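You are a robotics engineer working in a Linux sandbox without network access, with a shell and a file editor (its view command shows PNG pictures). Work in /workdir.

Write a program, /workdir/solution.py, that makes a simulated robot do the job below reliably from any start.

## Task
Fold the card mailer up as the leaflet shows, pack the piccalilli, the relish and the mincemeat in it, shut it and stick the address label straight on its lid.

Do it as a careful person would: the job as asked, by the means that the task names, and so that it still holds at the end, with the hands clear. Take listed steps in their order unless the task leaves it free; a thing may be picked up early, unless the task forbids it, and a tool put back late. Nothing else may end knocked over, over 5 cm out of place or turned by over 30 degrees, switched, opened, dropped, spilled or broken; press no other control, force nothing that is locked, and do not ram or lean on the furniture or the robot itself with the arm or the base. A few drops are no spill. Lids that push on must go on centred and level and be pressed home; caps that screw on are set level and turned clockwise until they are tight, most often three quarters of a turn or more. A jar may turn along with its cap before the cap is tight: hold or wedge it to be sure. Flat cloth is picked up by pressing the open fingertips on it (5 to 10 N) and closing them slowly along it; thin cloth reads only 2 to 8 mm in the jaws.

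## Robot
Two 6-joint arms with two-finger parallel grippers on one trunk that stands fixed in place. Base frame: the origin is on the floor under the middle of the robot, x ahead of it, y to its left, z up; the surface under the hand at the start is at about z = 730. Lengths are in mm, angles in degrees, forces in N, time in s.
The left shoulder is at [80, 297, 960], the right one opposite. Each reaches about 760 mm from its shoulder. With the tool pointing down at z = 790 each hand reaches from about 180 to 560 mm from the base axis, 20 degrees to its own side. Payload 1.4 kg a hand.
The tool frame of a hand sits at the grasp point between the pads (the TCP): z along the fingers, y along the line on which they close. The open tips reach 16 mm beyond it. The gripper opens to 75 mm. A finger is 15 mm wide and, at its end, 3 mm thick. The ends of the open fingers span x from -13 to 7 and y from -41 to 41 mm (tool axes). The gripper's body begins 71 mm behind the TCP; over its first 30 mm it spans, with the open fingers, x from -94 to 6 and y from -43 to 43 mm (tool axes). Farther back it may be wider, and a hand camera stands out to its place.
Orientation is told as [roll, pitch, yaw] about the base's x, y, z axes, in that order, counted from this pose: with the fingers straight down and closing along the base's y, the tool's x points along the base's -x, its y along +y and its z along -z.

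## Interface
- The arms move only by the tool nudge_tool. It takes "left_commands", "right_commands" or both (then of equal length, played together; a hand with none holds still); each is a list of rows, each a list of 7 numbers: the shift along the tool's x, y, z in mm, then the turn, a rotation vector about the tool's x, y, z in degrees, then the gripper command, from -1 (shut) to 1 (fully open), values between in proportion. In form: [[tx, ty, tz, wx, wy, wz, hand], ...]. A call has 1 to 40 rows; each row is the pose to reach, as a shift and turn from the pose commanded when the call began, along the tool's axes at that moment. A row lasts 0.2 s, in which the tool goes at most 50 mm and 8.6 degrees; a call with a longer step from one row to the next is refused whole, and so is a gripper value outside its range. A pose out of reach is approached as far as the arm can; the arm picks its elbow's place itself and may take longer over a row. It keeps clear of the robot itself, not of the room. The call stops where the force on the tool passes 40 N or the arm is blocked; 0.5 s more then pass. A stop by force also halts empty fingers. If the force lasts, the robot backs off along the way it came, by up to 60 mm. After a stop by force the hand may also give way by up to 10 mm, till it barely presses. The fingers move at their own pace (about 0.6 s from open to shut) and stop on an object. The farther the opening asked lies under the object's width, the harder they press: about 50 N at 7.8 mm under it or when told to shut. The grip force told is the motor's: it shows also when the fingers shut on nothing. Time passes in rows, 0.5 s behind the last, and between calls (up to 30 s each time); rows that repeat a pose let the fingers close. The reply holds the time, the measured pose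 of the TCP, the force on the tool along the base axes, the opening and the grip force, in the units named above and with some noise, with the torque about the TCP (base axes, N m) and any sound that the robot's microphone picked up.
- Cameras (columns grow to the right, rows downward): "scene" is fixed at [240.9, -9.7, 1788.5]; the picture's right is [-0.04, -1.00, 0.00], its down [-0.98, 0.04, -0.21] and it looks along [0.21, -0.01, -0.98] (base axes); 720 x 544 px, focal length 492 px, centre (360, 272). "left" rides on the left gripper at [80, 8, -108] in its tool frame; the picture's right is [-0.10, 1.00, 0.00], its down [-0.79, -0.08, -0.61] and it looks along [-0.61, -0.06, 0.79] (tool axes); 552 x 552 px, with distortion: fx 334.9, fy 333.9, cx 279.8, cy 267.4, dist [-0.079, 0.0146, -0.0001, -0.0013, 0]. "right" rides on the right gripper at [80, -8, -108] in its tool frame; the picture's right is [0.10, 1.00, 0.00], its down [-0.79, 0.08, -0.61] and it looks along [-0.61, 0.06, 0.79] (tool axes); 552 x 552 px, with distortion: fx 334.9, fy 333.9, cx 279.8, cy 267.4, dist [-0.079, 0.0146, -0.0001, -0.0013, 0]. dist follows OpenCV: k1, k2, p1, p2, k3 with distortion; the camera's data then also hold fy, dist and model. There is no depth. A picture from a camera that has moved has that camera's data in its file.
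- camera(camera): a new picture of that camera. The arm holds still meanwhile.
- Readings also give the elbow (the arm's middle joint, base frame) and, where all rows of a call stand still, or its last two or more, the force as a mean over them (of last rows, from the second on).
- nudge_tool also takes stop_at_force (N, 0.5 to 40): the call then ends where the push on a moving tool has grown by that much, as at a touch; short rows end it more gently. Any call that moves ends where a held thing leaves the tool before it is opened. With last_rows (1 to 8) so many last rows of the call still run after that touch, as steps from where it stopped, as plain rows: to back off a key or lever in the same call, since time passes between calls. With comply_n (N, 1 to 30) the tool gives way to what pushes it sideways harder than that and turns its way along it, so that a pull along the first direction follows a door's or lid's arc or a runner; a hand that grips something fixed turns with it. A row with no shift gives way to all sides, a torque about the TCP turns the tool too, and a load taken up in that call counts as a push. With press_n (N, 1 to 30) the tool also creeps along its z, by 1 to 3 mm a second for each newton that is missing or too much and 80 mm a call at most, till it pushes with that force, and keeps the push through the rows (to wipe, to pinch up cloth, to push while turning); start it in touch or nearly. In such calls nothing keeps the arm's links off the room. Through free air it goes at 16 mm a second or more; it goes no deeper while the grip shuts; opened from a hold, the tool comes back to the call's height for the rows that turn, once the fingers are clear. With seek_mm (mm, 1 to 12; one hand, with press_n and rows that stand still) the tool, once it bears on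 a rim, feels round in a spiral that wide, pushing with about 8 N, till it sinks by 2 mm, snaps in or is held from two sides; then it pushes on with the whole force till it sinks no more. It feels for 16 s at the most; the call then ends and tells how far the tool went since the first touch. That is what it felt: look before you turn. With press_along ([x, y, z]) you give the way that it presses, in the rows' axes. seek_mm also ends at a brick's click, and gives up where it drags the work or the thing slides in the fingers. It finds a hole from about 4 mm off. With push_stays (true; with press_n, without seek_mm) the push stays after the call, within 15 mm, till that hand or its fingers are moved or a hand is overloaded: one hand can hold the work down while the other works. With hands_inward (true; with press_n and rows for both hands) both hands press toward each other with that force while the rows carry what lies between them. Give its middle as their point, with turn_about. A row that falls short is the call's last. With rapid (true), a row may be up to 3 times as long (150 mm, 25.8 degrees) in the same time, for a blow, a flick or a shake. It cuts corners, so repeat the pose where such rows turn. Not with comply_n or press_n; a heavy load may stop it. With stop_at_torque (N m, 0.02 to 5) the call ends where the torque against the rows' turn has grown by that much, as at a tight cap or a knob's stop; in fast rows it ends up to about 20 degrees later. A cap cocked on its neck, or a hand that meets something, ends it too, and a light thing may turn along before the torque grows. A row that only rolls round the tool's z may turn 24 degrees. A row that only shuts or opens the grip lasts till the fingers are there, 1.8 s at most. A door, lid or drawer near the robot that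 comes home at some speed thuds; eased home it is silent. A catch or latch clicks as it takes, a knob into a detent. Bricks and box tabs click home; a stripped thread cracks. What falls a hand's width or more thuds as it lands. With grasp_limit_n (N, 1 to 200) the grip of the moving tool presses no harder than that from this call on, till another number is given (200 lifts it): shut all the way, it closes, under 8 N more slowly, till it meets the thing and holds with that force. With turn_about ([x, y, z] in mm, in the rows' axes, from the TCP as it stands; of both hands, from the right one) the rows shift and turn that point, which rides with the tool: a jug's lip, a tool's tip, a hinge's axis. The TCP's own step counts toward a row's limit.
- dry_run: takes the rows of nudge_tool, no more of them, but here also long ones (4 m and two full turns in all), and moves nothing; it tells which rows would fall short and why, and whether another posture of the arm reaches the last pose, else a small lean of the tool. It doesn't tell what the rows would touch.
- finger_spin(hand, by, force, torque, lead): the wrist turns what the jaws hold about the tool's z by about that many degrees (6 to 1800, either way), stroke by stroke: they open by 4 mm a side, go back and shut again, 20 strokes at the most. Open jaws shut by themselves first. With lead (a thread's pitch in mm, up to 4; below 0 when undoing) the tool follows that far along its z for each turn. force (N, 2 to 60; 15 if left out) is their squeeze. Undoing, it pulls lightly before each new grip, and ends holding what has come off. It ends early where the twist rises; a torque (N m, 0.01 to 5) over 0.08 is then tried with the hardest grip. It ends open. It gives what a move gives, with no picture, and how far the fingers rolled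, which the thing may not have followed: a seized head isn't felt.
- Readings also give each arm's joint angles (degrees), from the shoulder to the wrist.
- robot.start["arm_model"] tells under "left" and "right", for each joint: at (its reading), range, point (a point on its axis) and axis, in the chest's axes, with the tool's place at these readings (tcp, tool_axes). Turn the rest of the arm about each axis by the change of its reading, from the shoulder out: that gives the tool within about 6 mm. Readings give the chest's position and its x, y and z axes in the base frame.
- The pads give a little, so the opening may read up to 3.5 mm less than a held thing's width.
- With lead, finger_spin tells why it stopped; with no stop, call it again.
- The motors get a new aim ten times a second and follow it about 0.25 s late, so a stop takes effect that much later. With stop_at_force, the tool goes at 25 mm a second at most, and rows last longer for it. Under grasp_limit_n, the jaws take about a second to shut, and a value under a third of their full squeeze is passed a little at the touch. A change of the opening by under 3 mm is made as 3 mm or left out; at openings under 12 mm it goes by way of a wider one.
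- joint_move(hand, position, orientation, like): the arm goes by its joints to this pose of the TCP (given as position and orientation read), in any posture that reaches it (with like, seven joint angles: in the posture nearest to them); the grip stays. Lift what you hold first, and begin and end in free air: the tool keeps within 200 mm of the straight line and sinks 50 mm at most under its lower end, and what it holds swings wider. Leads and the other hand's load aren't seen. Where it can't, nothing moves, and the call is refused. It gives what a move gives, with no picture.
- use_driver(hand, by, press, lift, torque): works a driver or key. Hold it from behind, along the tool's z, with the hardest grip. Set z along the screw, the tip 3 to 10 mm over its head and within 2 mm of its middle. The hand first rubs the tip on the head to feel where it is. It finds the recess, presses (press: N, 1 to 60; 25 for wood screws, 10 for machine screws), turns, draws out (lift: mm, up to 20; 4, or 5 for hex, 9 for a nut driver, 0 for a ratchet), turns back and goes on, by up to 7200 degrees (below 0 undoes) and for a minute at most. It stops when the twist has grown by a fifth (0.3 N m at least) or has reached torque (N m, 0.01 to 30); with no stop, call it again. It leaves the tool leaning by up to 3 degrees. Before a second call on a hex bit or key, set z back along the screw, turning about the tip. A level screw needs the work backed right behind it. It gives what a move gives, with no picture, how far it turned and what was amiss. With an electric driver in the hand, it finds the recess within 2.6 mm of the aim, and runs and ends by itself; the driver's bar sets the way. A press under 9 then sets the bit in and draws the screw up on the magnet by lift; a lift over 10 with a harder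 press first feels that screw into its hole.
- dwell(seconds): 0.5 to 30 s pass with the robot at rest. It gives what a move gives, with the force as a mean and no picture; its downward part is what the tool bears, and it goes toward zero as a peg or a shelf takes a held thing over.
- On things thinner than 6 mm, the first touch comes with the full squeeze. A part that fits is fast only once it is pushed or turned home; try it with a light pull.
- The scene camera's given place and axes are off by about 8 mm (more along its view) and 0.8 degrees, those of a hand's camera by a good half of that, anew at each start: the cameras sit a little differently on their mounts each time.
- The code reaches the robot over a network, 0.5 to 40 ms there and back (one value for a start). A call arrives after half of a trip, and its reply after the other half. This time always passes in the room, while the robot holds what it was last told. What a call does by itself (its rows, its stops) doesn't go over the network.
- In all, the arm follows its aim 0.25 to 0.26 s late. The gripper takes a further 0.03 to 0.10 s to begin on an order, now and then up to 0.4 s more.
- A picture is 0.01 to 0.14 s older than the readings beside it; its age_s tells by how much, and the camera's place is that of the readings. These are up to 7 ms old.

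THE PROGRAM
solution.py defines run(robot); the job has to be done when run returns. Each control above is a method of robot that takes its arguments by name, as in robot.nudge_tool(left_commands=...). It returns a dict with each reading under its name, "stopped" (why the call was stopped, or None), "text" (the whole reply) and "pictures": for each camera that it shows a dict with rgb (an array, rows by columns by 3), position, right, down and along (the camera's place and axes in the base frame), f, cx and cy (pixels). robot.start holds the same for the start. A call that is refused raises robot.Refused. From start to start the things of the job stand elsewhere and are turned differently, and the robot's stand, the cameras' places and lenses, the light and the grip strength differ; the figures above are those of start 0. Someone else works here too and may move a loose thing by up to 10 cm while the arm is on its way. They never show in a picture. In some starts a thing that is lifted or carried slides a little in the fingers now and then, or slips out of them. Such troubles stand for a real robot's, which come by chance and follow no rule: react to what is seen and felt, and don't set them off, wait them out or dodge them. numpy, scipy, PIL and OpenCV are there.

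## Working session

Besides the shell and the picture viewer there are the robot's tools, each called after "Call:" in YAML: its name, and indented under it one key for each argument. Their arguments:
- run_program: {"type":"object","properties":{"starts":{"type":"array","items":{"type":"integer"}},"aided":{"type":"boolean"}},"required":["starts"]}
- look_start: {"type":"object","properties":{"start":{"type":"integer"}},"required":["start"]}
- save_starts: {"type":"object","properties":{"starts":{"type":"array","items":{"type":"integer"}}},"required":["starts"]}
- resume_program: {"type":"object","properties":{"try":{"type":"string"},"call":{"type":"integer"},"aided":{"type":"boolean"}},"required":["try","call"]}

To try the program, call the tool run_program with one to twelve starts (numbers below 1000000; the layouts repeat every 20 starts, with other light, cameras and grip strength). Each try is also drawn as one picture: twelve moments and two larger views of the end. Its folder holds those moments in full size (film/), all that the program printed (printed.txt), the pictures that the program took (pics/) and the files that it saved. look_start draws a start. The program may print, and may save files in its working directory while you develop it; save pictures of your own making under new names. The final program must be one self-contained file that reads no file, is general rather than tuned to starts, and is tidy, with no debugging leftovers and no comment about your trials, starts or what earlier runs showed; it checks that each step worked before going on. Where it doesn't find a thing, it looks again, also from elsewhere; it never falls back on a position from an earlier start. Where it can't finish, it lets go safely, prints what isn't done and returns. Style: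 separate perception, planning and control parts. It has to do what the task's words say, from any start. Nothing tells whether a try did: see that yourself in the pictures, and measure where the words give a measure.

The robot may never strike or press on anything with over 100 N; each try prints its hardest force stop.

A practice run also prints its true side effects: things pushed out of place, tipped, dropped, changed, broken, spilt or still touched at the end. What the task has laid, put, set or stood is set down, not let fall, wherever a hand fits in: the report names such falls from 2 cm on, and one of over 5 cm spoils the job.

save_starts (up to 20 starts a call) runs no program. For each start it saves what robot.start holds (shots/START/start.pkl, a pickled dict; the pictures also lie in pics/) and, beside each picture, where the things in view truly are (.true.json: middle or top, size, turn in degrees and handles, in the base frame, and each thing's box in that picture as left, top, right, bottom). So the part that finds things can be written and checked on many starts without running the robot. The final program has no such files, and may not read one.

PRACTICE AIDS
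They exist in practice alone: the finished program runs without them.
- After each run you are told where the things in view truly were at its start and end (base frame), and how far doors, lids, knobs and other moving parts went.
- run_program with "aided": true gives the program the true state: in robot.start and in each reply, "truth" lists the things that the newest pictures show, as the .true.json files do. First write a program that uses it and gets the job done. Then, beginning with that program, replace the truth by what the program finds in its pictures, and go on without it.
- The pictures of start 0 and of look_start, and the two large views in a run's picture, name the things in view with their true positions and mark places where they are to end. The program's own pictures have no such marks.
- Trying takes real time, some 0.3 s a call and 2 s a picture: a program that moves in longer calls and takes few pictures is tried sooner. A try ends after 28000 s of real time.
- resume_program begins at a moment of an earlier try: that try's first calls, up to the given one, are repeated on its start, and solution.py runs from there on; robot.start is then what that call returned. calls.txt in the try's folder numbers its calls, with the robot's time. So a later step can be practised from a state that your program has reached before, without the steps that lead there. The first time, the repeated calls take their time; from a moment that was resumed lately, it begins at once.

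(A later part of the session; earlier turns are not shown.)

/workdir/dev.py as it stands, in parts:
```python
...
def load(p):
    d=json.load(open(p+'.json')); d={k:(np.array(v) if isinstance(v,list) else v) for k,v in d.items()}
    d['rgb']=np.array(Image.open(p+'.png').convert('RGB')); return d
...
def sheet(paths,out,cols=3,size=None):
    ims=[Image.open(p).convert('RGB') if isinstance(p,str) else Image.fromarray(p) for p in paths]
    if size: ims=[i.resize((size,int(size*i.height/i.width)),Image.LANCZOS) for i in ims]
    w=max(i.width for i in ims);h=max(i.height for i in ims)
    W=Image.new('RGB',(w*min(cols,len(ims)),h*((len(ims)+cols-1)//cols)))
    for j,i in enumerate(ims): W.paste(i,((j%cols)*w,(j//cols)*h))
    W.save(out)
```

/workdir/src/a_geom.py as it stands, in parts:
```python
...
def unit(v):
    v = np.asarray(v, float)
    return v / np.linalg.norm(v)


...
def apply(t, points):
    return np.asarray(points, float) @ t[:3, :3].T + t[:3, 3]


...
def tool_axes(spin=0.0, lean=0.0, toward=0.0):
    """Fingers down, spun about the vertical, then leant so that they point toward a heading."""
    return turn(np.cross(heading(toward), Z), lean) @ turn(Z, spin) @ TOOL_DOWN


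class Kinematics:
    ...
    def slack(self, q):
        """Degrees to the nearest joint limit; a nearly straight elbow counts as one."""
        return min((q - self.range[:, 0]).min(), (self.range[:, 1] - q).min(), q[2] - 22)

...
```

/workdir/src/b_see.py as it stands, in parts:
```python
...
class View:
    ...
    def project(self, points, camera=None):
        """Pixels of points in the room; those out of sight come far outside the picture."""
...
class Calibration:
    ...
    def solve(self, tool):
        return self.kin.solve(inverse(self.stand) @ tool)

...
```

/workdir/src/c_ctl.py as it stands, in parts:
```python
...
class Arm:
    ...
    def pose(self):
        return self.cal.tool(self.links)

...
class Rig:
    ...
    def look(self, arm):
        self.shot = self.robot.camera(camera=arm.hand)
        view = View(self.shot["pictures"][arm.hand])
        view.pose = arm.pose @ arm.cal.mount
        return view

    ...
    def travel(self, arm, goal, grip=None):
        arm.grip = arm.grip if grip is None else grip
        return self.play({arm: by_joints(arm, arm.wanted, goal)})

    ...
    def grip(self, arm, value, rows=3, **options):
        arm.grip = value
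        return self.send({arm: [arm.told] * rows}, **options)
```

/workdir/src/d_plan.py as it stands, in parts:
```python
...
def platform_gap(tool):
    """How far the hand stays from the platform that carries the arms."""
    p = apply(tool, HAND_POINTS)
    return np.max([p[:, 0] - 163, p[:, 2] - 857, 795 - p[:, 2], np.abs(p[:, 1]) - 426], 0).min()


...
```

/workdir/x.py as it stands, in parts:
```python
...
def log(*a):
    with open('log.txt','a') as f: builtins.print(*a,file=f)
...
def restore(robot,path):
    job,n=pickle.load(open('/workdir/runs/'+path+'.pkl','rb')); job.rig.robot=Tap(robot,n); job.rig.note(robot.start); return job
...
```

```bash
cd /workdir && cat src/b_see.py src/d_plan.py src/e_job.py
```

```text
# ======================================================================
# Perception
# ======================================================================

class View:
    """A picture with its lens and the place of its camera."""

    def __init__(self, data):
        self.rgb = np.asarray(data["rgb"])
        self.f = vec(data["f"], data.get("fy", data["f"]))
        self.centre = vec(data["cx"], data["cy"]) - 0.5
        self.dist = np.array(data.get("dist", np.zeros(5)), float)
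        axes = np.array([data["right"], data["down"], data["along"]], float).T
        self.given = pose(Rotation.from_matrix(axes).as_matrix(), data["position"])
        self.pose = self.given
        self.image = cv2.GaussianBlur(self.rgb.astype(np.float32), (0, 0), 0.7)

    def project(self, points, camera=None):
        """Pixels of points in the room; those out of sight come far outside the picture."""
        p = apply(inverse(self.pose if camera is None else camera), points)
        depth = np.maximum(p[..., 2], 1e-3)
        x, y = p[..., 0] / depth, p[..., 1] / depth
        r2 = np.minimum(x * x + y * y, 4.0)
        k1, k2, p1, p2, k3 = self.dist
        gain = 1 + r2 * (k1 + r2 * (k2 + r2 * k3))
        u = x * gain + 2 * p1 * x * y + p2 * (r2 + 2 * x * x)
        v = y * gain + p1 * (r2 + 2 * y * y) + 2 * p2 * x * y
        pixels = np.stack([u, v], -1) * self.f + self.centre
        return np.where((p[..., 2:] > 15) & (r2[..., None] < 4), pixels, -1e4)

    def rays(self, pixels):
        lens = np.array([[self.f[0], 0, self.centre[0]], [0, self.f[1], self.centre[1]], [0, 0, 1]])
        flat = cv2.undistortPoints(np.asarray(pixels, float).reshape(-1, 1, 2), lens, self.dist)[:, 0]
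        return np.c_[flat, np.ones(len(flat))] @ self.pose[:3, :3].T

    def on_level(self, pixels, z):
        rays = self.rays(pixels)
        return self.pose[:3, 3] + rays * ((z - self.pose[2, 3]) / rays[:, 2:])

    def inside(self, pixels, margin=2):
        h, w = self.rgb.shape[:2]
        return np.all((pixels >= margin) & (pixels <= vec(w - 1, h - 1) - margin), -1)

    def sample(self, pixels, image=None):
        p = np.asarray(pixels, np.float32)
        grid = p.reshape(-1, 1, 2) if p.ndim == 2 else p
        out = cv2.remap(self.image if image is None else image, grid[..., 0].copy(), grid[..., 1].copy(),
                        cv2.INTER_LINEAR)
        return out[:, 0] if p.ndim == 2 else out


def is_green(rgb):
    r, g, b = np.moveaxis(rgb + 4.0, -1, 0)
    return (g > 1.12 * r) & (g > 1.0 * b) & (g > 22)


def is_card(rgb):
    r, g, b = np.moveaxis(rgb + 4.0, -1, 0)
    return (r > 1.0 * g) & (r < 1.5 * g) & (g > 1.08 * b) & (g < 2.0 * b) & (r > 100)


def mirrored(half):
    half = np.array(half, float)
    return np.vstack([half, half[::-1] * (1, -1)])


BLANK = mirrored([(-93.7, 0.1), (-95, 5), (-98.8, 8.9), (-104, 10.3), (-104, 88), (-102, 88.1), (-100.5, 109.3),
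                  (-86.1, 134.3), (-58.3, 134.3), (-52.9, 130), (-52.7, 143.8), (-48.9, 143.9), (-45.7, 200.7),
                  (-9.5, 200.7), (-9, 203.6), (9, 203.6), (9.5, 200.7), (45.7, 200.7), (48.9, 143.9), (52.7, 143.8),
                  (52.9, 130), (58.3, 134.3), (86.1, 134.3), (100.5, 109.3), (102, 87.4), (108.1, 86.9),
                  (111.4, 93.8), (117.3, 101.2), (126.4, 109.3), (137.3, 116.6), (148.5, 122.9), (181.4, 122.9),
                  (196.4, 80.5), (202, 80), (202, 74.7), (227.9, 74.7), (235.8, 73.2), (243.1, 68.4),
                  (248.1, 61.2), (249.7, 52.4)])


def along_outline(outline, spacing, shortest=0.0):
    """Points along a closed outline, and its direction at each."""
    points, tangents = [], []
    for a, b in zip(outline, np.roll(outline, -1, 0)):
        length = np.linalg.norm(b - a)
        if length > max(shortest, 1e-6):
            count = max(1, int(length / spacing))
            share = (np.arange(count) + 0.5) / count
            points.append(a + share[:, None] * (b - a))
            tangents.append(np.tile((b - a) / length, (count, 1)))
    return np.vstack(points), np.vstack(tangents)


def lift(points, z=0.0):
    return np.c_[points, np.full(len(points), z)]


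def find_blank(view, z, centre, reach, yaws, cell=3.0):
    """The flat blank's pose on the level z, by matching its shape; and the share of it that agrees."""
    half = int((reach + 290) / cell)
    steps = np.arange(-half, half + 1) * cell
    gx, gy = np.meshgrid(centre[0] + steps, centre[1] + steps, indexing="ij")
    colours = view.sample(view.project(np.stack([gx, gy, np.full_like(gx, z)], -1)))
    card, green = is_card(colours).astype(np.float32), is_green(colours).astype(np.float32)
    size = int(290 / cell)
    best = (-np.inf, None)
    for yaw in yaws:
        shape = np.zeros((2 * size + 1, 2 * size + 1), np.uint8)
        corners = (BLANK @ turn(Z, yaw)[:2, :2].T / cell + size)[:, ::-1]
        cv2.fillPoly(shape, [np.round(corners * 16).astype(np.int32)], 1, shift=4)
        disc = cv2.getStructuringElement(cv2.MORPH_ELLIPSE, (11, 11))
        rim = (cv2.dilate(shape, disc) - shape).astype(np.float32)
        hem = (shape - cv2.erode(shape, disc)).astype(np.float32)
        score = (cv2.matchTemplate(green, rim - shape, cv2.TM_CCORR)
                 + cv2.matchTemplate(card, hem - rim, cv2.TM_CCORR)) / (rim.sum() + hem.sum())
        i, j = np.unravel_index(score.argmax(), score.shape)
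        if score[i, j] > best[0]:
            best = (score[i, j], flat_pose(gx[i + size, j + size], gy[i + size, j + size], yaw, z))
    return best[1], best[0]


def card_edges(view, points, tangents, outward, camera, reach):
    """Where card meets the green board near these model points: (indices, pixels, normals)."""
    pixels = view.project(points, camera)
    along = view.project(points + 0.5 * tangents, camera) - pixels
    normals = along[:, ::-1] * (1, -1) / np.maximum(np.linalg.norm(along, axis=1), 1e-9)[:, None]
    normals *= np.sign(np.sum(normals * (view.project(points + 0.5 * outward, camera) - pixels), 1))[:, None]
    steps = np.arange(-reach - 6, reach + 6.1, 0.5)
    lines = pixels[:, None] + steps[None, :, None] * normals[:, None]
    colours = view.sample(lines)
    red = colours[..., 0]
    drop = red[:, 10:-14] - red[:, 14:-10]
    good = is_card(colours[:, 6:-18]) & is_green(colours[:, 24:]) & view.inside(lines[:, 12:-12], 6)
    merit = np.where(good, drop * (1 - 0.3 * np.abs(steps[12:-12]) / reach), 0)
    merit[:, [0, -1]] = 0
    at = merit.argmax(1)
    rows = np.flatnonzero((merit.max(1) > 12) & (at > 0))
    at = at[rows]
    a, b, c = drop[rows, at - 1], drop[rows, at], drop[rows, at + 1]
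    peak = (b >= a) & (b >= c)
    offset = steps[12:-12][at] + 0.25 * (a - c) / np.minimum(a - 2 * b + c, -1e-6)
    rows = rows[peak]
    return rows, pixels[rows] + offset[peak, None] * normals[rows], normals[rows]


def fit_camera_to_blank(view, blank, camera):
    """The camera's pose that lays the blank's outline on the picture, with the edges used."""
    flat, direction = along_outline(BLANK, 4.0, 6.0)
    points = apply(blank, lift(flat))
    tangents = lift(direction) @ blank[:3, :3].T
    outward = np.cross(Z, tangents)
    for reach in (22, 12, 6, 3):
        rows, pixels, normals = card_edges(view, points, tangents, outward, camera, reach)
        if len(rows) < 40:
            return None

        def misfit(x):
            off = np.sum((view.project(points[rows], camera @ twist(x)) - pixels) * normals, 1)
            return np.r_[off, x[:3] / 60, x[3:] / 12]

        fit = least_squares(misfit, np.zeros(6), loss="soft_l1", f_scale=reach / 8)
        camera = camera @ twist(fit.x)
    return camera, points[rows], pixels, normals, fit.fun[:-6]


def finger_tip(views, mount, guess):
    """The pixel of an open finger's end, from pictures in which card or board lies behind it."""
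    view = views[0]
    centre = view.project(guess, mount)
    ahead = unit(centre - view.project(guess - 12 * Z, mount))
    across = ahead[::-1] * (1, -1)
    steps = np.arange(-30, 30.1, 0.25)
    grid = centre + steps[:, None, None] * ahead + steps[None, :, None] * across
    found = []
    for view in views:
        colours = view.sample(grid)
        behind = np.median(colours[-40:].reshape(-1, 3), 0)
        finger = ~(is_card(colours) | is_green(colours))
        if finger[-40:].mean() > 0.03 or not 0.1 < finger[:40].mean() < 0.8:
            continue
        _, parts = cv2.connectedComponents(cv2.morphologyEx(finger.astype(np.uint8), cv2.MORPH_OPEN, np.ones((9, 9))))
        part = parts == np.bincount(parts[:20].ravel())[1:].argmax() + 1 if parts[:20].any() else None
        if part is None:
            continue
        end = np.flatnonzero(part.any(1))[-1]
        if not 40 < end < len(steps) - 40 or part[end - 20:end].sum(1).max() > 48:
            continue
        middle = int(np.nonzero(part[end - 14:end - 4])[1].mean())
        line = colours[end - 20:end + 24, middle - 2:middle + 3].mean(1)
        inner, outer = line[:6].mean(0), line[-6:].mean(0)
        if np.linalg.norm(inner - outer) < 25:
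            continue
        reach = ((line - outer) @ (inner - outer)).sum() / np.sum((inner - outer) ** 2)
        band = colours[end - 14:end - 4, max(middle - 28, 0):middle + 29].mean(0)
        weight = np.linalg.norm(band - outer, axis=1) > 0.5 * np.linalg.norm(inner - outer)
        side = steps[max(middle - 28, 0) + np.flatnonzero(weight)].mean()
        found.append(centre + (steps[end - 20] + 0.25 * reach) * ahead + side * across)
    return np.median(found, 0) if found else None


class Calibration:
    """Where a hand truly is, given its joints' readings and the side on which their play lies."""

    PRIOR = np.r_[[0] * 18, -0.18, -0.04, -0.02, -0.12, -0.16, -0.3, [0] * 6]
    SPREAD = np.r_[[3.5] * 3, [0.4] * 3, [2.0] * 6, 0.01, 0.15, 0.15, 0.4, 0.6, 0.01, [0.08] * 6, [6.0] * 3, [0.8] * 3]
    PIVOT = pose(None, (350, 0, 780))
    FINGER_ENDS = (vec(4.5, -38.5, 16.5), vec(4.5, 38.5, 16.5))

    def __init__(self, kin, mount):
        self.kin, self.given_mount = kin, mount
        self.sightings, self.ends = [], None
        self.set(self.PRIOR)

    def set(self, x):
        self.x = x
        self.mount = self.given_mount @ twist(x[:6])
        self.offset, self.sag, self.play = x[6:12], x[12:18], x[18:24]
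        self.stand = self.PIVOT @ twist(x[24:]) @ inverse(self.PIVOT)

    def link_angles(self, q, lead, weight=None):
        return q + self.offset + self.sag * (self.kin.weight(q) if weight is None else weight) + self.play * lead

    def motor_angles(self, q, lead):
        return q - self.offset - self.sag * self.kin.weight(q) - self.play * lead

    def tool(self, links):
        return self.stand @ self.kin.forward(links)

    def solve(self, tool):
        return self.kin.solve(inverse(self.stand) @ tool)

    def add(self, view, q, lead, blank):
        """Takes in a picture of the flat blank; tells whether the blank was found in it."""
        seen, score = find_blank(view, blank[2, 3], blank[:2, 3], 70, np.arange(-10, 10.1, 2.5) + yaw_of(blank))
        fit = fit_camera_to_blank(view, np.eye(4), inverse(seen) @ view.pose) if score > 0.15 else None
        if fit is None or len(fit[1]) < 70 or np.std(fit[4]) > 0.45:
            return False
        camera, points, pixels, normals, misfit = fit
        slopes = np.array([np.sum((view.project(points, camera @ twist(step)) - pixels) * normals, 1) - misfit
                           for step in 0.01 * np.eye(6)]).T / 0.01
        doubt = np.linalg.inv(slopes.T @ slopes * 375 / len(points)) + np.diag([0.09] * 3 + [0.0025] * 3)
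        self.sightings.append((q, lead, self.kin.weight(q), inverse(camera), np.linalg.cholesky(np.linalg.inv(doubt)).T))
        return True

    def misfit(self, x, blank):
        self.set(x)
        back = inverse(blank)
        parts = [scale @ untwist(seen @ back @ self.tool(self.link_angles(q, lead, weight)) @ self.mount)
                 for q, lead, weight, seen, scale in self.sightings]
        if self.ends is not None:
            view, pixels = self.ends
            parts.append((view.project(np.array(self.FINGER_ENDS), self.mount) - pixels).ravel() / 0.25)
        return np.concatenate(parts + [(x - self.PRIOR) / self.SPREAD])


def yaw_of(t):
    return math.degrees(math.atan2(t[1, 0], t[0, 0]))


def calibrate(calibrations, blank):
    """Fits the hands' calibrations to their sightings; returns the blank's pose that goes with them."""
    size = len(Calibration.PRIOR)

    def placed(x):
        return blank @ flat_pose(*x[:3])

    def misfit(x):
        return np.concatenate([x[:3] / (20, 20, 2)] + [c.misfit(x[3 + i * size:3 + (i + 1) * size], placed(x))
                                                       for i, c in enumerate(calibrations)])

    x = least_squares(misfit, np.r_[0, 0, 0, np.concatenate([c.x for c in calibrations])], max_nfev=8).x
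    x = least_squares(misfit, x, loss="soft_l1", f_scale=1.5, max_nfev=12).x
    misfit(x)
    return placed(x)


# ======================================================================
# Planning
# ======================================================================

BOARD_Z = 739.0
CARD_Z = BOARD_Z + 3.0
HAND_POINTS = np.array([(x, y, z) for x, ys, z in (
    (7, 41, 16), (-13, 41, 16), (6, 60, -71), (-94, 45, -71), (6, 45, -101), (-94, 45, -101), (-14, 30, -160),
    (-74, 30, -160), (0, 35, -260), (-110, 35, -200), (-80, 35, -270), (92, 20, -100), (85, 20, -125))
    for y in (-ys, ys)], float)


def platform_gap(tool):
    """How far the hand stays from the platform that carries the arms."""
    p = apply(tool, HAND_POINTS)
    return np.max([p[:, 0] - 163, p[:, 2] - 857, 795 - p[:, 2], np.abs(p[:, 1]) - 426], 0).min()


def bearing(arm, point):
    return math.degrees(math.atan2(point[1] - arm.kin.base[1], point[0] - arm.kin.base[0]))


def park_pose(arm):
    return pose(tool_axes(arm.side * 45, 10, arm.side * 45), (270, arm.side * 510, 950))


def survey_poses(arm, blank):
    """Varied poses from which the hand's camera sees the blank."""
    rng = np.random.default_rng(0)
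    poses = []
    for _ in range(4000):
        aim = apply(blank, np.r_[rng.uniform(-10, 70), rng.uniform(-50, 50), 0])
        way = bearing(arm, aim)
        axes = tool_axes(way + rng.uniform(-105, 105), rng.uniform(0, 50), way + rng.uniform(-110, 110))
        sight = axes @ unit((-0.38, 0, 0.92))
        tool = pose(axes, aim - sight * rng.uniform(190, 300) - axes @ vec(80, 0, -108))
        if (sight[2] < -0.65 and arm.kin.slack(arm.cal.solve(tool)) > 5 and platform_gap(tool) > 25
                and apply(tool, HAND_POINTS)[:, 2].min() > BOARD_Z + 65):
            poses.append(tool)
    angles = np.array([arm.cal.solve(t) for t in poses]) / (15, 20, 25, 30, 25, 50)
    chosen = [int(np.linalg.norm(angles - np.median(angles, 0), axis=1).argmin())]
    while len(chosen) < min(14, len(poses)):
        chosen.append(int(np.linalg.norm(angles[:, None] - angles[chosen], axis=2).min(1).argmax()))
    order = [chosen.pop(0)]
    while chosen:
        order.append(chosen.pop(int(np.linalg.norm(angles[chosen] - angles[order[-1]], axis=1).argmin())))
    return [poses[i] for i in order]


# ======================================================================
# The job
# ======================================================================

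class Job:
    def __init__(self, robot):
        self.rig = Rig(robot)
        self.left, self.right = self.rig.left, self.rig.right
        self.box = None

    def park(self, *arms):
        self.rig.play({arm: by_joints(arm, arm.wanted, park_pose(arm)) for arm in arms})

    def survey(self):
        rig = self.rig
        self.park(self.left, self.right)
        scene = View(rig.robot.camera(camera="scene")["pictures"]["scene"])
        blank, _ = find_blank(scene, CARD_Z, (360, -60), 240, np.arange(-10, 10.1, 2))
        for arm in (self.left, self.right):
            views = []
            for tool in survey_poses(arm, blank):
                rig.travel(arm, tool)
                views.append(rig.look(arm))
                arm.cal.add(views[-1], arm.q, arm.lead, blank)
            ends = [finger_tip(views, arm.cal.given_mount, end) for end in Calibration.FINGER_ENDS]
            if all(e is not None for e in ends):
                arm.cal.ends = (views[0], np.array(ends))
            self.park(arm)
        self.box = calibrate([self.left.cal, self.right.cal], blank)
        for arm in (self.left, self.right):
            arm.wanted = arm.pose
```

```bash
cd /workdir && cat x.py lib.py dev.py last.sh solution.py; ls runs; ls v | head -80
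```

```text
# helpers for experiments only
import sys; sys.path.insert(0,'/workdir')
from lib import *
import pickle, json
def truth(r):
    return {t['name'].replace('card mailer ','').replace('card mailer','M'):t for t in r.get('truth',[])}
def true_blank(robot):
    T=truth(robot.start); c=np.array(T['M']['centre']);a=np.array(T['address label']['centre'])-c
    return flat_pose(c[0],c[1],np.degrees(np.arctan2(a[1],a[0])-np.arctan2(-335.3,115.5)),742)
KEYS=['time','_position','_orientation','_ft_force','_moment','_width','_grip_force','_joint','_elbow','chest','joints allow','mean force','stops so far']
def extra(r): return ' | '.join(l for l in r['text'].split('\n') if not any(k in l.split(':')[0] for k in KEYS))
import builtins,os
def log(*a):
    with open('log.txt','a') as f: builtins.print(*a,file=f)
class Tap:
    """counts calls so that a saved state can be resumed"""
    def __init__(s,robot,n=0): s._r=robot; s.n=n; s.start=robot.start; s.Refused=robot.Refused
    def __getattr__(s,k):
        f=getattr(s._r,k)
        def g(**kw):
            r=f(**kw); s.n+=1
            if r.get('stopped') or (k=='nudge_tool' and extra(r)): log('   call',s.n,k,extra(r)[:230])
            return r
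        return g
def save(job,name):
    r=job.rig.robot; job.rig.robot=None
    d=os.path.basename(os.getcwd())
    pickle.dump((job,r.n),open(name+'.pkl','wb')); job.rig.robot=r; log('SAVED',name,d,r.n); print('SAVED',name,d,r.n)
def restore(robot,path):
    job,n=pickle.load(open('/workdir/runs/'+path+'.pkl','rb')); job.rig.robot=Tap(robot,n); job.rig.note(robot.start); return job
def state(r):
    T=truth(r); m=T.get('M')
    ab=lambda n:''.join(w[0] for w in n.split()) if n!='lid' else 'lid'
    return (f"M{m['centre']} y{m['yaw']} t{m['tilt']} " if m else '')+' '.join(f"{ab(n)}={t['now']:.0f}" for n,t in sorted(T.items()) if 'now' in t and abs(t['now'])>0.4)
def at(R,p,pt=(0,0,16)): return pose(R,np.asarray(p,float)-R@np.asarray(pt,float))
def tip(arm,pt=(0,0,16)): return apply(arm.pose,pt)
import glob
for _f in sorted(glob.glob('/workdir/src/*.py')): exec(compile(open(_f).read(),_f,'exec'))
np.set_printoptions(suppress=True,precision=1,linewidth=200)
import json,pickle,numpy as np,cv2
from PIL import Image
from scipy.spatial.transform import Rotation as Rot
np.set_printoptions(suppress=True,precision=2,linewidth=200)
def load(p):
    d=json.load(open(p+'.json')); d={k:(np.array(v) if isinstance(v,list) else v) for k,v in d.items()}
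    d['rgb']=np.array(Image.open(p+'.png').convert('RGB')); return d
def KD(d): return np.array([[d['f'],0,d['cx']],[0,d.get('fy',d['f']),d['cy']],[0,0,1.]]),np.array(d.get('dist',np.zeros(5)),float)
def sheet(paths,out,cols=3,size=None):
    ims=[Image.open(p).convert('RGB') if isinstance(p,str) else Image.fromarray(p) for p in paths]
    if size: ims=[i.resize((size,int(size*i.height/i.width)),Image.LANCZOS) for i in ims]
    w=max(i.width for i in ims);h=max(i.height for i in ims)
    W=Image.new('RGB',(w*min(cols,len(ims)),h*((len(ims)+cols-1)//cols)))
    for j,i in enumerate(ims): W.paste(i,((j%cols)*w,(j//cols)*h))
    W.save(out)
cd /workdir; d=$(ls -d runs/* | tail -1); echo $d; cat $d/log.txt
import sys; sys.path.insert(0,'/workdir')
from x import *
def run(robot):
    job=restore(robot,'006_start2/survey'); rig=job.rig; R_=job.right; L_=job.left
    B=job.box; Bi=inverse(B)
    def rep(a,s=''): log(s,a.hand[0],'tip',apply(Bi,tip(a)),'want',apply(Bi@a.wanted,(0,0,16)),'lag',a.lag,'way',a.way,'F',a.force,state(rig.reply))
    def go(a,R,p,**k): rig.move(a,at(R,apply(B,p)),**k); rep(a)
    R=tool_axes(0,5,0)
    rig.travel(R_,at(R,apply(B,(0,-40,80))),grip=-1); rep(R_); rig.look(R_)
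    go(R_,R,(0,-40,8)); rig.settle(R_); rep(R_,'settled')
    go(R_,R,(0,-40,-6),step=2)
    go(R_,R,(15,-40,-6),step=3)
    go(R_,R,(15,-40,60)); rig.look(R_); log(state(rig.shot))
    # push the blank's edge
    R=tool_axes(0,10,90)
    go(R_,R,(0,-225,60)); go(R_,R,(0,-225,5)); rig.settle(R_); go(R_,R,(0,-225,-4),step=2); rig.look(R_)
    go(R_,R,(0,-205,-4),step=3);go(R_,R,(0,-195,-4),step=3); rig.look(R_); log(state(rig.shot))
    go(R_,R,(0,-193,20),step=3); rig.look(R_); log(state(rig.shot))
002_start6
003_start6
004_start18
004_start2
005_start18
005_start2
006_start2
007_start2
008_start2
a.png
all0.png
all1.png
leaf.png
```

View /workdir/start0/pics/000_scene.png

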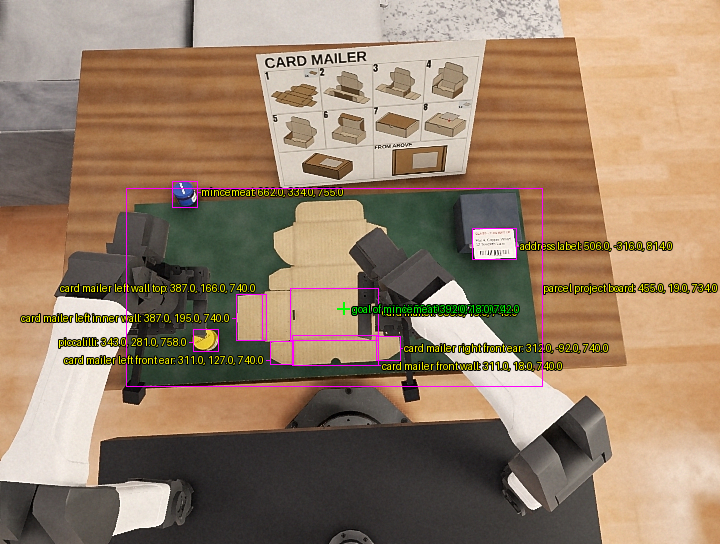

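View /workdir/v/leaf.png

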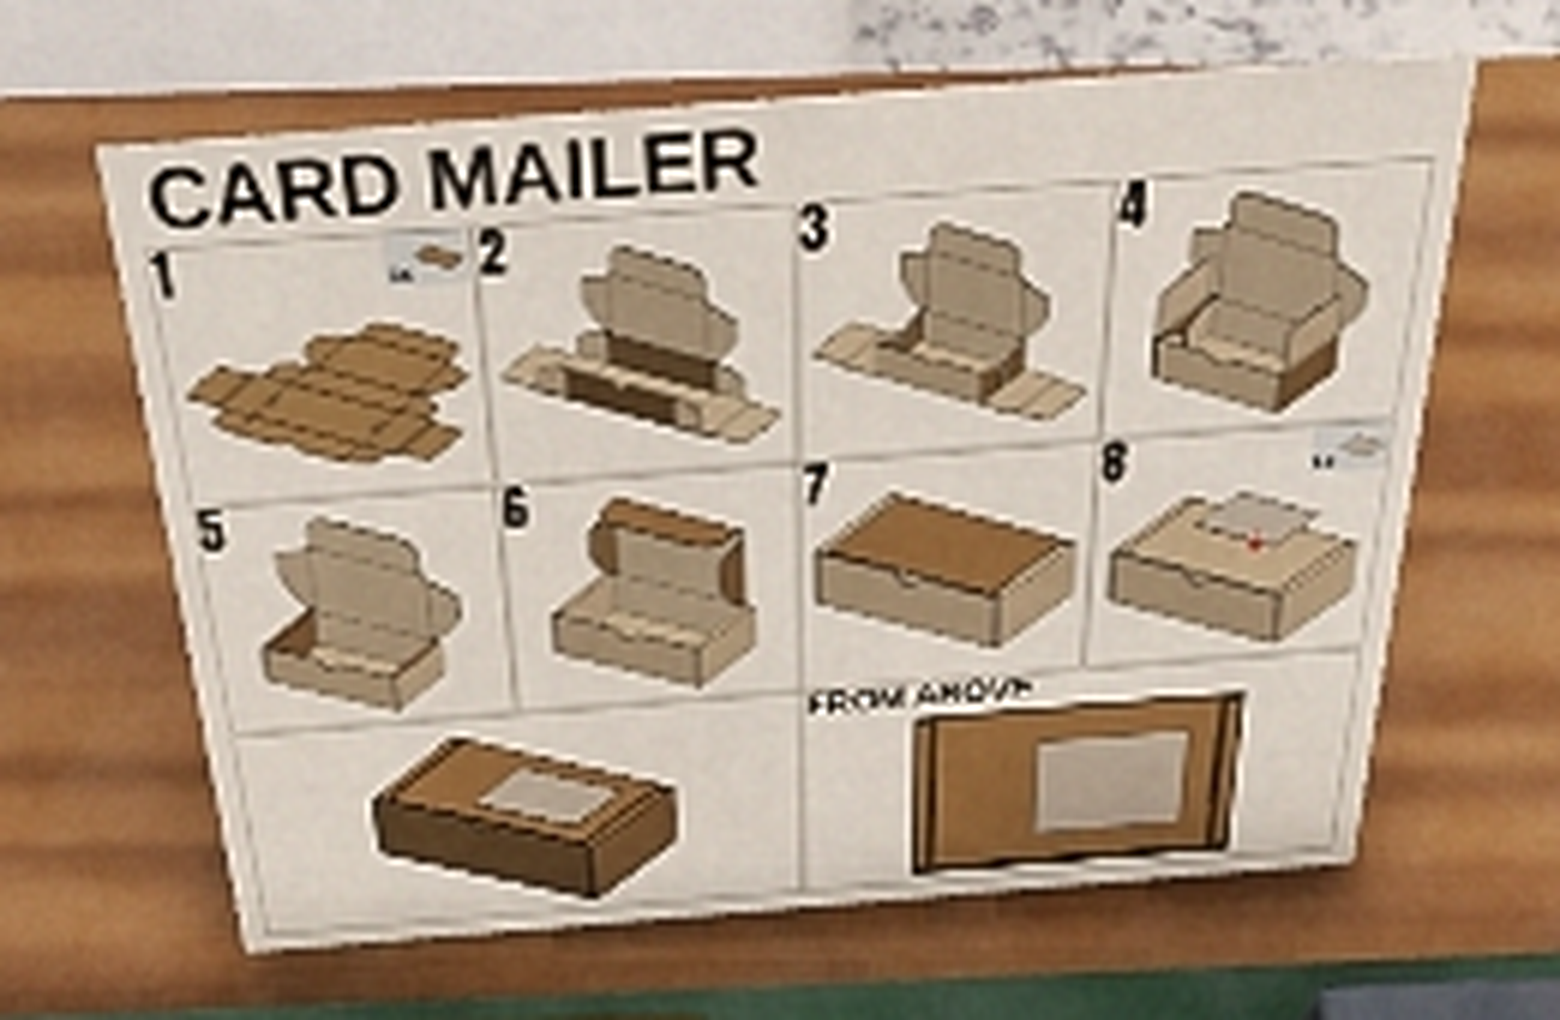

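```bash
cd /workdir && python -c "
import json
for t in json.load(open('shots/2/pics/000_scene.true.json')): print(t)
" | cut -c1-420; ls runs/008_start2 runs/008_start2/pics runs/006_start2/pics; cat runs/008_start2/log.txt
```

```text
time_s
things
runs/006_start2/pics:
000_left.json
000_left.png
000_right.json
000_right.png
000_scene.json
000_scene.png
003_scene.json
003_scene.png
006_left.json
006_left.png
009_left.json
009_left.png
011_left.json
011_left.png
014_left.json
014_left.png
016_left.json
016_left.png
019_left.json
019_left.png
021_left.json
021_left.png
024_left.json
024_left.png
026_left.json
026_left.png
029_left.json
029_left.png
033_left.json
033_left.png
036_left.json
036_left.png
038_left.json
038_left.png
041_left.json
041_left.png
046_right.json
046_right.png
049_right.json
049_right.png
051_right.json
051_right.png
054_right.json
054_right.png
056_right.json
056_right.png
059_right.json
059_right.png
063_right.json
063_right.png
065_right.json
065_right.png
068_right.json
068_right.png
071_right.json
071_right.png
073_right.json
073_right.png
076_right.json
076_right.png
078_right.json
078_right.png
081_right.json
081_right.png

runs/008_start2:
calls.txt
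film
film.png
log.txt
pics
printed.txt
solution.py

runs/008_start2/pics:
087_right.json
087_right.png
094_right.json
094_right.png
102_right.json
102_right.png
105_right.json
105_right.png
107_right.json
107_right.png
 r tip [  0.4 -36.7  81.6] want [  0. -40.  80.] lag [ 0.2  0.9 -0.5 -0.8  0.7  0.5] way [ 1.  1. -1. -1.  1.  1.] F [-5.3 -4.8  0.4] M[347.0, -30.0, 740.0] y-90.0 t0 
 r tip [ -1.8 -37.7   7.6] want [ -0. -40.   8.] lag [ 0.1  1.   0.7 -0.5  0.5  0.1] way [ 1.  1.  1. -1.  1.  1.] F [ 1.1 -1.2  2.9] M[347.0, -30.0, 740.0] y-90.0 t0 
settled r tip [ -0.2 -40.3   7.3] want [ -0. -40.   8.] lag [-0.4  1.1 -1.4  1.3 -0.8 -0.5] way [-1.  1. -1.  1. -1. -1.] F [-5.7 -2.9  1.3] M[347.0, -30.0, 740.0] y-90.0 t0 
 r tip [  0.3 -39.6   0.4] want [ -0. -40.  -6.] lag [-0.1  1.9  1.  -1.6 -0.4 -0.3] way [-0.6  1.   1.  -1.  -1.  -0.6] F [-0.9  0.4  5.7] M[347.0, -30.0, 740.0] y-90.0 t0 
 r tip [  3.7 -39.5  -0. ] want [ 15. -40.  -6.] lag [-0.6  1.6 -0.8 -1.8  0.8 -0.5] way [-1.  1. -1.  1. -1. -1.] F [-6.5 -3.8  2.9] M[347.0, -30.0, 740.0] y-90.0 t0 
 r tip [ 13.3 -36.7  60.7] want [ 15. -40.  60.] lag [-0.3 -1.  -0.6  0.6  0.7 -0.2] way [-1. -1. -1.  1. -1. -1.] F [-1.1  0.3 -3. ] M[347.0, -30.0, 740.0] y-90.0 t0 
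M[347.0, -30.0, 740.0] y-90.0 t0 
 r tip [  -2.  -226.5   56.8] want [   0. -225.   60.] lag [-0.2 -1.2  0.7  0.9 -0.7 -0.5] way [-1.  -0.8  1.   1.  -1.  -1. ] F [ 6.1  1.5 -1.6] M[347.0, -30.0, 740.0] y-90.0 t0 
 r tip [   0.6 -226.4    5.2] want [   0. -225.    5.] lag [-0.   1.   0.8 -0.6 -0.7 -0.2] way [-0.6  1.   1.  -1.  -1.  -0.6] F [-0.3  0.8  2.5] M[347.0, -30.0, 740.0] y-90.0 t0 
 r tip [  -3.9 -225.3   -2.3] want [   0. -225.   -4.] lag [ 0.3  1.3  0.6 -1.3  0.5 -0.2] way [ 1.   1.   1.  -1.   1.  -0.6] F [ 1.4 -1.5  5.8] M[347.0, -30.0, 740.0] y-90.0 t0 
 r tip [  -1.3 -215.    -2.5] want [   0. -205.   -4.] lag [ 0.6  1.2 -0.5 -2.1 -2.3  0.7] way [ 1.   1.  -1.  -1.   0.6  1. ] F [-6.1 -3.1  4.3] M[347.0, -30.0, 740.0] y-90.0 t0 
 r tip [   1.4 -204.7   -2.6] want [   0. -195.   -4.] lag [ 1.   1.2 -0.5 -1.5 -1.5  1.2] way [ 1.   1.  -1.  -1.   0.5  1. ] F [-3.4 -2.9  4.4] M[347.0, -29.0, 740.0] y-90.0 t0 
M[347.0, -29.0, 740.0] y-90.0 t0 
 r tip [  -0.8 -196.9   16.7] want [   0. -193.   20.] lag [ 0.4 -1.6 -0.5  0.5 -0.7  0.7] way [ 1.  -1.  -1.   1.   0.5  1. ] F [ 0.  -2.3 -3.7] M[348.0, -24.0, 740.0] y-91.0 t0 
M[348.0, -24.0, 740.0] y-91.0 t0 
```

```bash
cd /workdir && python -c "
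import json
for t in json.load(open('shots/2/pics/000_scene.true.json'))['things']: print(t)
" | cut -c1-520; python - <<'E'
import pickle
s=pickle.load(open('/workdir/shots/2/start.pkl','rb'))
print(s.keys()); print(s['arm_model']['right'])
E
cat tab2.py | head -30
```

```text
{'name': 'card mailer', 'centre': [347.0, -30.0, 740.0], 'size': [181.0, 103.0, 3.0], 'yaw': -90.0, 'tilt': 0, 'foot_top_z': [739.0, 742.0], 'box': [237, 311, 330, 401]}
{'name': 'piccalilli', 'centre': [340.0, 287.0, 758.0], 'size': [42.0, 42.0, 38.0], 'yaw': 177.0, 'tilt': 0, 'foot_top_z': [739.0, 777.0], 'box': [229, 226, 245, 254]}
{'name': 'card mailer inside', 'top': [351.0, -30.0, 742.0], 'size': [137.0, 76.0], 'yaw': -90.0}
{'name': 'relish', 'centre': [282.0, 208.0, 758.0], 'size': [42.0, 42.0, 38.0], 'yaw': -91.0, 'tilt': 0, 'foot_top_z': [739.0, 777.0], 'box': [202, 252, 229, 283]}
{'name': 'mincemeat', 'centre': [600.0, 274.0, 758.0], 'size': [42.0, 42.0, 38.0], 'yaw': -96.0, 'tilt': 0, 'foot_top_z': [739.0, 777.0], 'box': [364, 208, 386, 235]}
{'name': 'address label', 'centre': [461.0, -365.0, 814.0], 'size': [85.0, 62.0, 0.0], 'yaw': -90.0, 'tilt': 0, 'foot_top_z': [814.0, 815.0], 'box': [402, 437, 486, 512]}
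{'name': 'card mailer left inner wall', 'centre': [348.0, 147.0, 740.0], 'handles': [[348.0, 165.0, 740.0]], 'moves': 'turns', 'axis': [1.0, -0.01, 0.0], 'pivot': [348.0, 121.0, 740.0], 'now': -0.0, 'shut_open': [90.0, 0.0], 'box': [231, 275, 291, 301]}
{'name': 'card mailer right outer wall', 'centre': [346.0, -147.0, 740.0], 'moves': 'turns', 'axis': [-1.0, 0.01, 0.0], 'pivot': [346.0, -120.0, 740.0], 'now': 0.0, 'shut_open': [90.0, 0.0], 'box': [257, 385, 341, 430]}
{'name': 'card mailer right front ear', 'centre': [270.0, -139.0, 740.0], 'handles': [[273.0, -156.0, 740.0]], 'moves': 'turns', 'axis': [-1.0, 0.01, 0.0], 'pivot': [268.0, -117.0, 740.0], 'now': -0.0, 'shut_open': [90.0, 0.0], 'box': [220, 400, 260, 431]}
{'name': 'card mailer front wall', 'centre': [269.0, -29.0, 740.0], 'moves': 'turns', 'axis': [0.01, 1.0, 0.0], 'pivot': [295.0, -29.0, 740.0], 'now': 0.0, 'shut_open': [90.0, 0.0], 'box': [204, 324, 257, 409]}
{'name': 'card mailer right wall top', 'centre': [346.0, -177.0, 740.0], 'moves': 'turns', 'axis': [-1.0, 0.01, 0.0], 'pivot': [346.0, -173.0, 740.0], 'now': -0.0, 'shut_open': [90.0, 0.0], 'box': [266, 412, 339, 433]}
{'name': 'card mailer left wall top', 'centre': [348.0, 118.0, 740.0], 'moves': 'turns', 'axis': [1.0, -0.01, 0.0], 'pivot': [348.0, 114.0, 740.0], 'now': -0.0, 'shut_open': [90.0, 0.0], 'box': [234, 291, 292, 303]}
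{'name': 'card mailer right inner wall', 'centre': [346.0, -206.0, 740.0], 'handles': [[346.0, -224.0, 740.0]], 'moves': 'turns', 'axis': [-1.0, 0.01, 0.0], 'pivot': [346.0, -180.0, 740.0], 'now': -0.0, 'shut_open': [90.0, 0.0], 'box': [267, 415, 347, 462]}
{'name': 'card mailer right back ear', 'centre': [423.0, -140.0, 740.0], 'handles': [[419.0, -157.0, 740.0]], 'moves': 'turns', 'axis': [-1.0, 0.01, 0.0], 'pivot': [425.0, -117.0, 740.0], 'now': 0.0, 'shut_open': [90.0, 0.0], 'box': [331, 376, 367, 406]}
{'name': 'card mailer left outer wall', 'centre': [347.0, 88.0, 740.0], 'moves': 'turns', 'axis': [1.0, -0.01, 0.0], 'pivot': [347.0, 61.0, 740.0], 'now': 0.0, 'shut_open': [90.0, 0.0], 'box': [232, 293, 300, 323]}
{'name': 'card mailer back wall', 'centre': [425.0, -30.0, 740.0], 'moves': 'turns', 'axis': [-0.01, -1.0, 0.0], 'pivot': [398.0, -30.0, 740.0], 'now': -0.0, 'shut_open': [90.0, 0.0], 'box': [301, 306, 365, 384]}
dict_keys(['stopped', 'text', 'time', 'left_position', 'left_orientation', 'left_ft_force', 'left_moment', 'left_width', 'left_grip_force', 'left_joint angles', 'left_elbow', 'right_position', 'right_orientation', 'right_ft_force', 'right_moment', 'right_width', 'right_grip_force', 'right_joint angles', 'right_elbow', 'chest position', 'chest axes', 'pictures', 'arm_model'])
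{'at': [33.74, 19.84, 0.0, 86.79, 72.9, 89.23, 33.22], 'range': [[-148.0, 173.0], [-88.0, 118.0], [0.0, 0.0], [2.0, 175.0], [-88.0, 88.0], [2.0, 178.0], [-118.0, 118.0]], 'point': [[60.0, -300.0, -40.9], [76.6, -288.9, 0.0], [76.6, -288.9, 0.0], [151.1, -239.1, 248.3], [360.6, -99.2, 235.7], [394.0, -76.9, 162.1], [361.1, -98.3, 126.4]], 'axis': [[0.0, 0.0, 1.0], [-0.5554, 0.8316, 0.0], [0.0, 0.0, 0.0], [-0.5554, 0.8316, 0.0], [-0.5554, 0.8316, 0.0], [-0.8315, -0.5554, -0.0083], [-0.0005, 0.0157, -0.9999]], 'slides': [False, False, False, False, False, False, False], 'tcp': [317.1, -96.6, -4.5], 'tool_axes': [[-1.0, -0.0092, 0.0004], [-0.0092, 0.9998, 0.0157], [-0.0005, 0.0157, -0.9999]]}
import json,pickle,numpy as np
np.set_printoptions(suppress=True,precision=1,linewidth=200)
from collections import defaultdict
D=defaultdict(lambda: defaultdict(list))
ex={}
for i in range(20):
    T={}
    for c in ['scene','left','right']:
        for t in json.load(open(f'shots/{i}/pics/000_{c}.true.json'))['things']: T[t['name']]=t
    m=T['card mailer']; c=np.array(m['centre']); 
    # yaw from pivots
    a=np.array(T['address label']['centre'])-c
    yaw=np.arctan2(a[1],a[0])-np.arctan2(-335.3,115.5)
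    R=np.array([[np.cos(yaw),np.sin(yaw),0],[-np.sin(yaw),np.cos(yaw),0],[0,0,1]])
    print(i,np.degrees(yaw).round(2),m['yaw'],R@a, [ (R@(np.array(T[j]['centre'])-c))[:2] for j in ['piccalilli','relish','mincemeat']])
    for n,t in T.items():
        ex[n]=t
        for k in ['centre','pivot']:
            if k in t: D[n][k].append(R@(np.array(t[k])-c))
        if 'handles' in t: D[n]['h'].append(R@(np.array(t['handles'][0])-c))
for n in sorted(D):
    print(n,{k:(np.mean(v,0).round(1).tolist(),len(v)) for k,v in D[n].items()},ex[n].get('axis'),ex[n].get('shut_open'),ex[n].get('size'))
print(ex['label feeder'])
```

View /workdir/runs/008_start2/film.png

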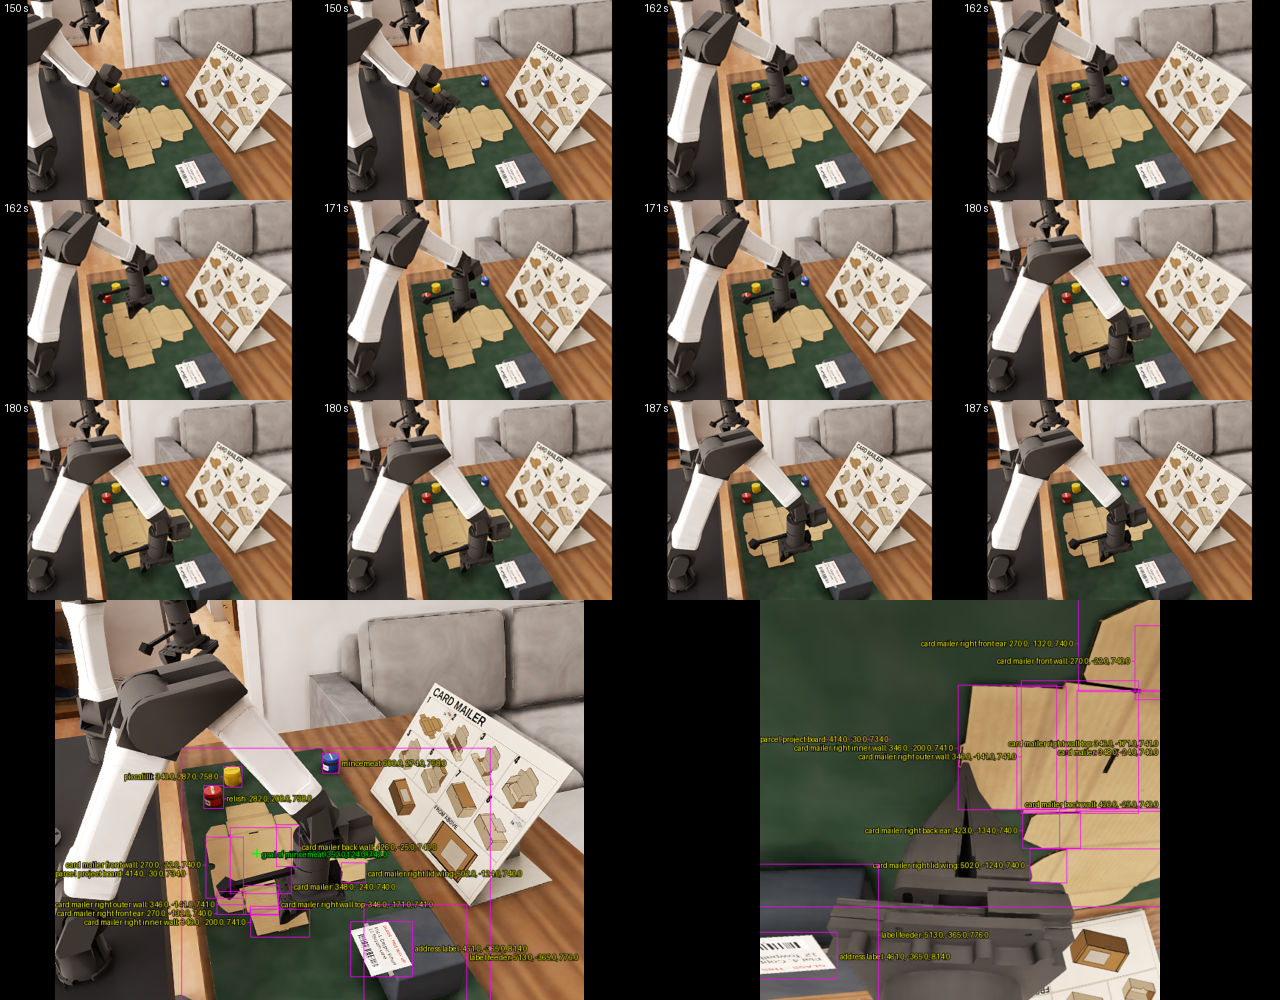

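```bash
cd /workdir && cat > solution.py <<'E'
import sys; sys.path.insert(0,'/workdir')
from x import *
def run(robot):
    job=restore(robot,'006_start2/survey'); rig=job.rig; R_=job.right; L_=job.left
    out=[]
    # left camera looks along -y, level
    ax=tool_axes(-90+0,60,-90)
    # choose left pose: camera at (400,170,930)
    best=None
    for spin in range(-180,180,15):
      for lean in range(40,125,5):
        for tw in range(-130,-40,5):
            A=tool_axes(spin,lean,tw); s=A@unit((-0.61,-0.06,0.79))
            if s[1]>-0.93: continue
            up=A@unit((0.35,0,0.0))
            T=pose(A,vec(390,200,930)-A@vec(80,8,-108))
            sl=L_.kin.slack(L_.cal.solve(T))
            if apply(T,HAND_POINTS)[:,2].min()<790 or platform_gap(T)<10: continue
            sc=min(sl,15)+100*(-s[1])
            if sl>4 and (best is None or sc>best[0]): best=(sc,T,spin,lean,tw,sl)
    log(best[2:]); rig.travel(L_,best[1])
    for spin,g,z in ((0,1,870),(90,1,870),(90,-1,870),(90,-1,960),(0,-1,960)):
        rig.travel(R_,pose(tool_axes(spin,15,45),(360,-70,z)),grip=g); rig.grip(R_,g)
        v=rig.look(L_); out.append((v,R_.pose,R_.width,R_.links))
    pickle.dump(out,open('hand.pkl','wb'))
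E
```

```text
(no output)
```

Call:
resume_program:
  try: "006_start2"
  call: 62
  aided: true

```text
start 2: the program ran to its end; ended at 189 s after 16 calls; force stops 0; side effects: none; picture: runs/009_start2/film.png
truly, at the start (base frame, mm): card mailer middle [347.0, -30.0, 740.0], turned -90.0 degrees; piccalilli middle [340.0, 287.0, 758.0], turned 177.0 degrees; card mailer inside top [351.0, -30.0, 742.0], turned -90.0 degrees; relish middle [282.0, 208.0, 758.0], turned -91.0 degrees; mincemeat middle [600.0, 274.0, 758.0], turned -96.0 degrees; address label middle [461.0, -365.0, 814.0], turned -90.0 degrees; card mailer left inner wall middle [348.0, 147.0, 740.0], turned to -0.0 degrees (shut 90.0, open 0.0); card mailer right outer wall middle [346.0, -147.0, 740.0], turned to 0.0 degrees (shut 90.0, open 0.0); card mailer right front ear middle [270.0, -139.0, 740.0], turned to -0.0 degrees (shut 90.0, open 0.0); card mailer front wall middle [269.0, -29.0, 740.0], turned to 0.0 degrees (shut 90.0, open 0.0); card mailer right wall top middle [346.0, -177.0, 740.0], turned to -0.0 degrees (shut 90.0, open 0.0); card mailer left wall top middle [348.0, 118.0, 740.0], turned to -0.0 degrees (shut 90.0, open 0.0); card mailer right inner wall middle [346.0, -206.0, 740.0], turned to -0.0 degrees (shut 90.0, open 0.0); card mailer right back ear middle [423.0, -140.0, 740.0], turned to 0.0 degrees (shut 90.0, open 0.0); card mailer left outer wall middle [347.0, 88.0, 740.0], turned to 0.0 degrees (shut 90.0, open 0.0); card mailer back wall middle [425.0, -30.0, 740.0], turned to -0.0 degrees (shut 90.0, open 0.0)
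truly, at the end (base frame, mm): card mailer middle [347.0, -30.0, 740.0], turned -90.0 degrees; piccalilli middle [340.0, 287.0, 758.0], turned 177.0 degrees; card mailer inside top [351.0, -30.0, 742.0], turned -90.0 degrees; relish middle [282.0, 208.0, 758.0], turned -91.0 degrees; mincemeat middle [600.0, 274.0, 758.0], turned -96.0 degrees; address label middle [461.0, -365.0, 814.0], turned -90.0 degrees; card mailer left back ear middle [424.0, 80.0, 740.0], turned to 0.0 degrees (shut 90.0, open 0.0); card mailer left outer wall middle [347.0, 88.0, 740.0], turned to 0.0 degrees (shut 90.0, open 0.0); card mailer left wall top middle [348.0, 118.0, 740.0], turned to -0.0 degrees (shut 90.0, open 0.0); card mailer left inner wall middle [348.0, 147.0, 740.0], turned to -0.0 degrees (shut 90.0, open 0.0); card mailer back wall middle [425.0, -30.0, 740.0], turned to -0.0 degrees (shut 90.0, open 0.0); parcel project board middle [414.0, -30.0, 734.0], turned -90.0 degrees; card mailer left lid wing middle [502.0, 68.0, 740.0], turned to 0.0 degrees (shut 90.0, open 0.0); card mailer left front ear middle [271.0, 81.0, 740.0], turned to -0.0 degrees (shut 90.0, open 0.0); card mailer right outer wall middle [346.0, -147.0, 740.0], turned to 0.0 degrees (shut 90.0, open 0.0); card mailer lid middle [501.0, -30.0, 740.0], turned to -0.0 degrees (shut 90.0, open 0.0)
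truly, parts that move: card mailer left inner wall turns from 90 (shut) to 0 (open) degrees: -0 at the start, -0 to -0 on the way, -0 at the end; card mailer right outer wall turns from 90 (shut) to 0 (open) degrees: 0 at the start, 0 to 0 on the way, 0 at the end; card mailer right front ear turns from 90 (shut) to 0 (open) degrees: -0 at the start, -0 to -0 on the way, -0 at the end; card mailer front wall turns from 90 (shut) to 0 (open) degrees: 0 at the start, 0 to 0 on the way, 0 at the end; card mailer right wall top turns from 90 (shut) to 0 (open) degrees: -0 at the start, -0 to -0 on the way, -0 at the end; card mailer left wall top turns from 90 (shut) to 0 (open) degrees: -0 at the start, -0 to -0 on the way, -0 at the end; card mailer right inner wall turns from 90 (shut) to 0 (open) degrees: -0 at the start, -0 to -0 on the way, -0 at the end; card mailer right back ear turns from 90 (shut) to 0 (open) degrees: 0 at the start, 0 to 0 on the way, 0 at the end
```

```bash
cd /workdir && sh last.sh; cat > t.py <<'E'
from x import *
from dev import sheet
out=pickle.load(open('runs/009_start2/hand.pkl','rb'))
ims=[]
for v,T,w,l in out:
    im=np.clip(255*(v.rgb/255.)**0.6,0,255).astype(np.uint8)
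    im=cv2.resize(im,None,fx=2,fy=2,interpolation=cv2.INTER_CUBIC)
    def L(a,b,c): 
        p=v.project(apply(T,np.array([a,b],float)))*2+0.5
        cv2.line(im,tuple(np.round(p[0]).astype(int)),tuple(np.round(p[1]).astype(int)),c,1,cv2.LINE_AA)
    def box(x,y,z,c):
        for a in x:
            for b in y: L((a,b,z[0]),(a,b,z[1]),c)
        for a in x:
            for b in z: L((a,y[0],b),(a,y[1],b),c)
        for a in y:
            for b in z: L((x[0],a,b),(x[1],a,b),c)
    box((-94,6),(-43,43),(-101,-71),(255,0,0)); box((-13,7),(-w/2-3,w/2+3),(0,16),(0,255,0)); box((70,92),(-25,10),(-125,-95),(0,0,255)); box((-74,-14),(-30,30),(-166,-101),(255,255,0))
    ims.append(im); print(w)
sheet(ims[:4],'v/a.png',2,900)
E
python t.py
```

```text
runs/009_start2
(-75, 55, -105, np.float64(30.809952784184844))
75.1
75.1
0.0
0.0
0.0
```

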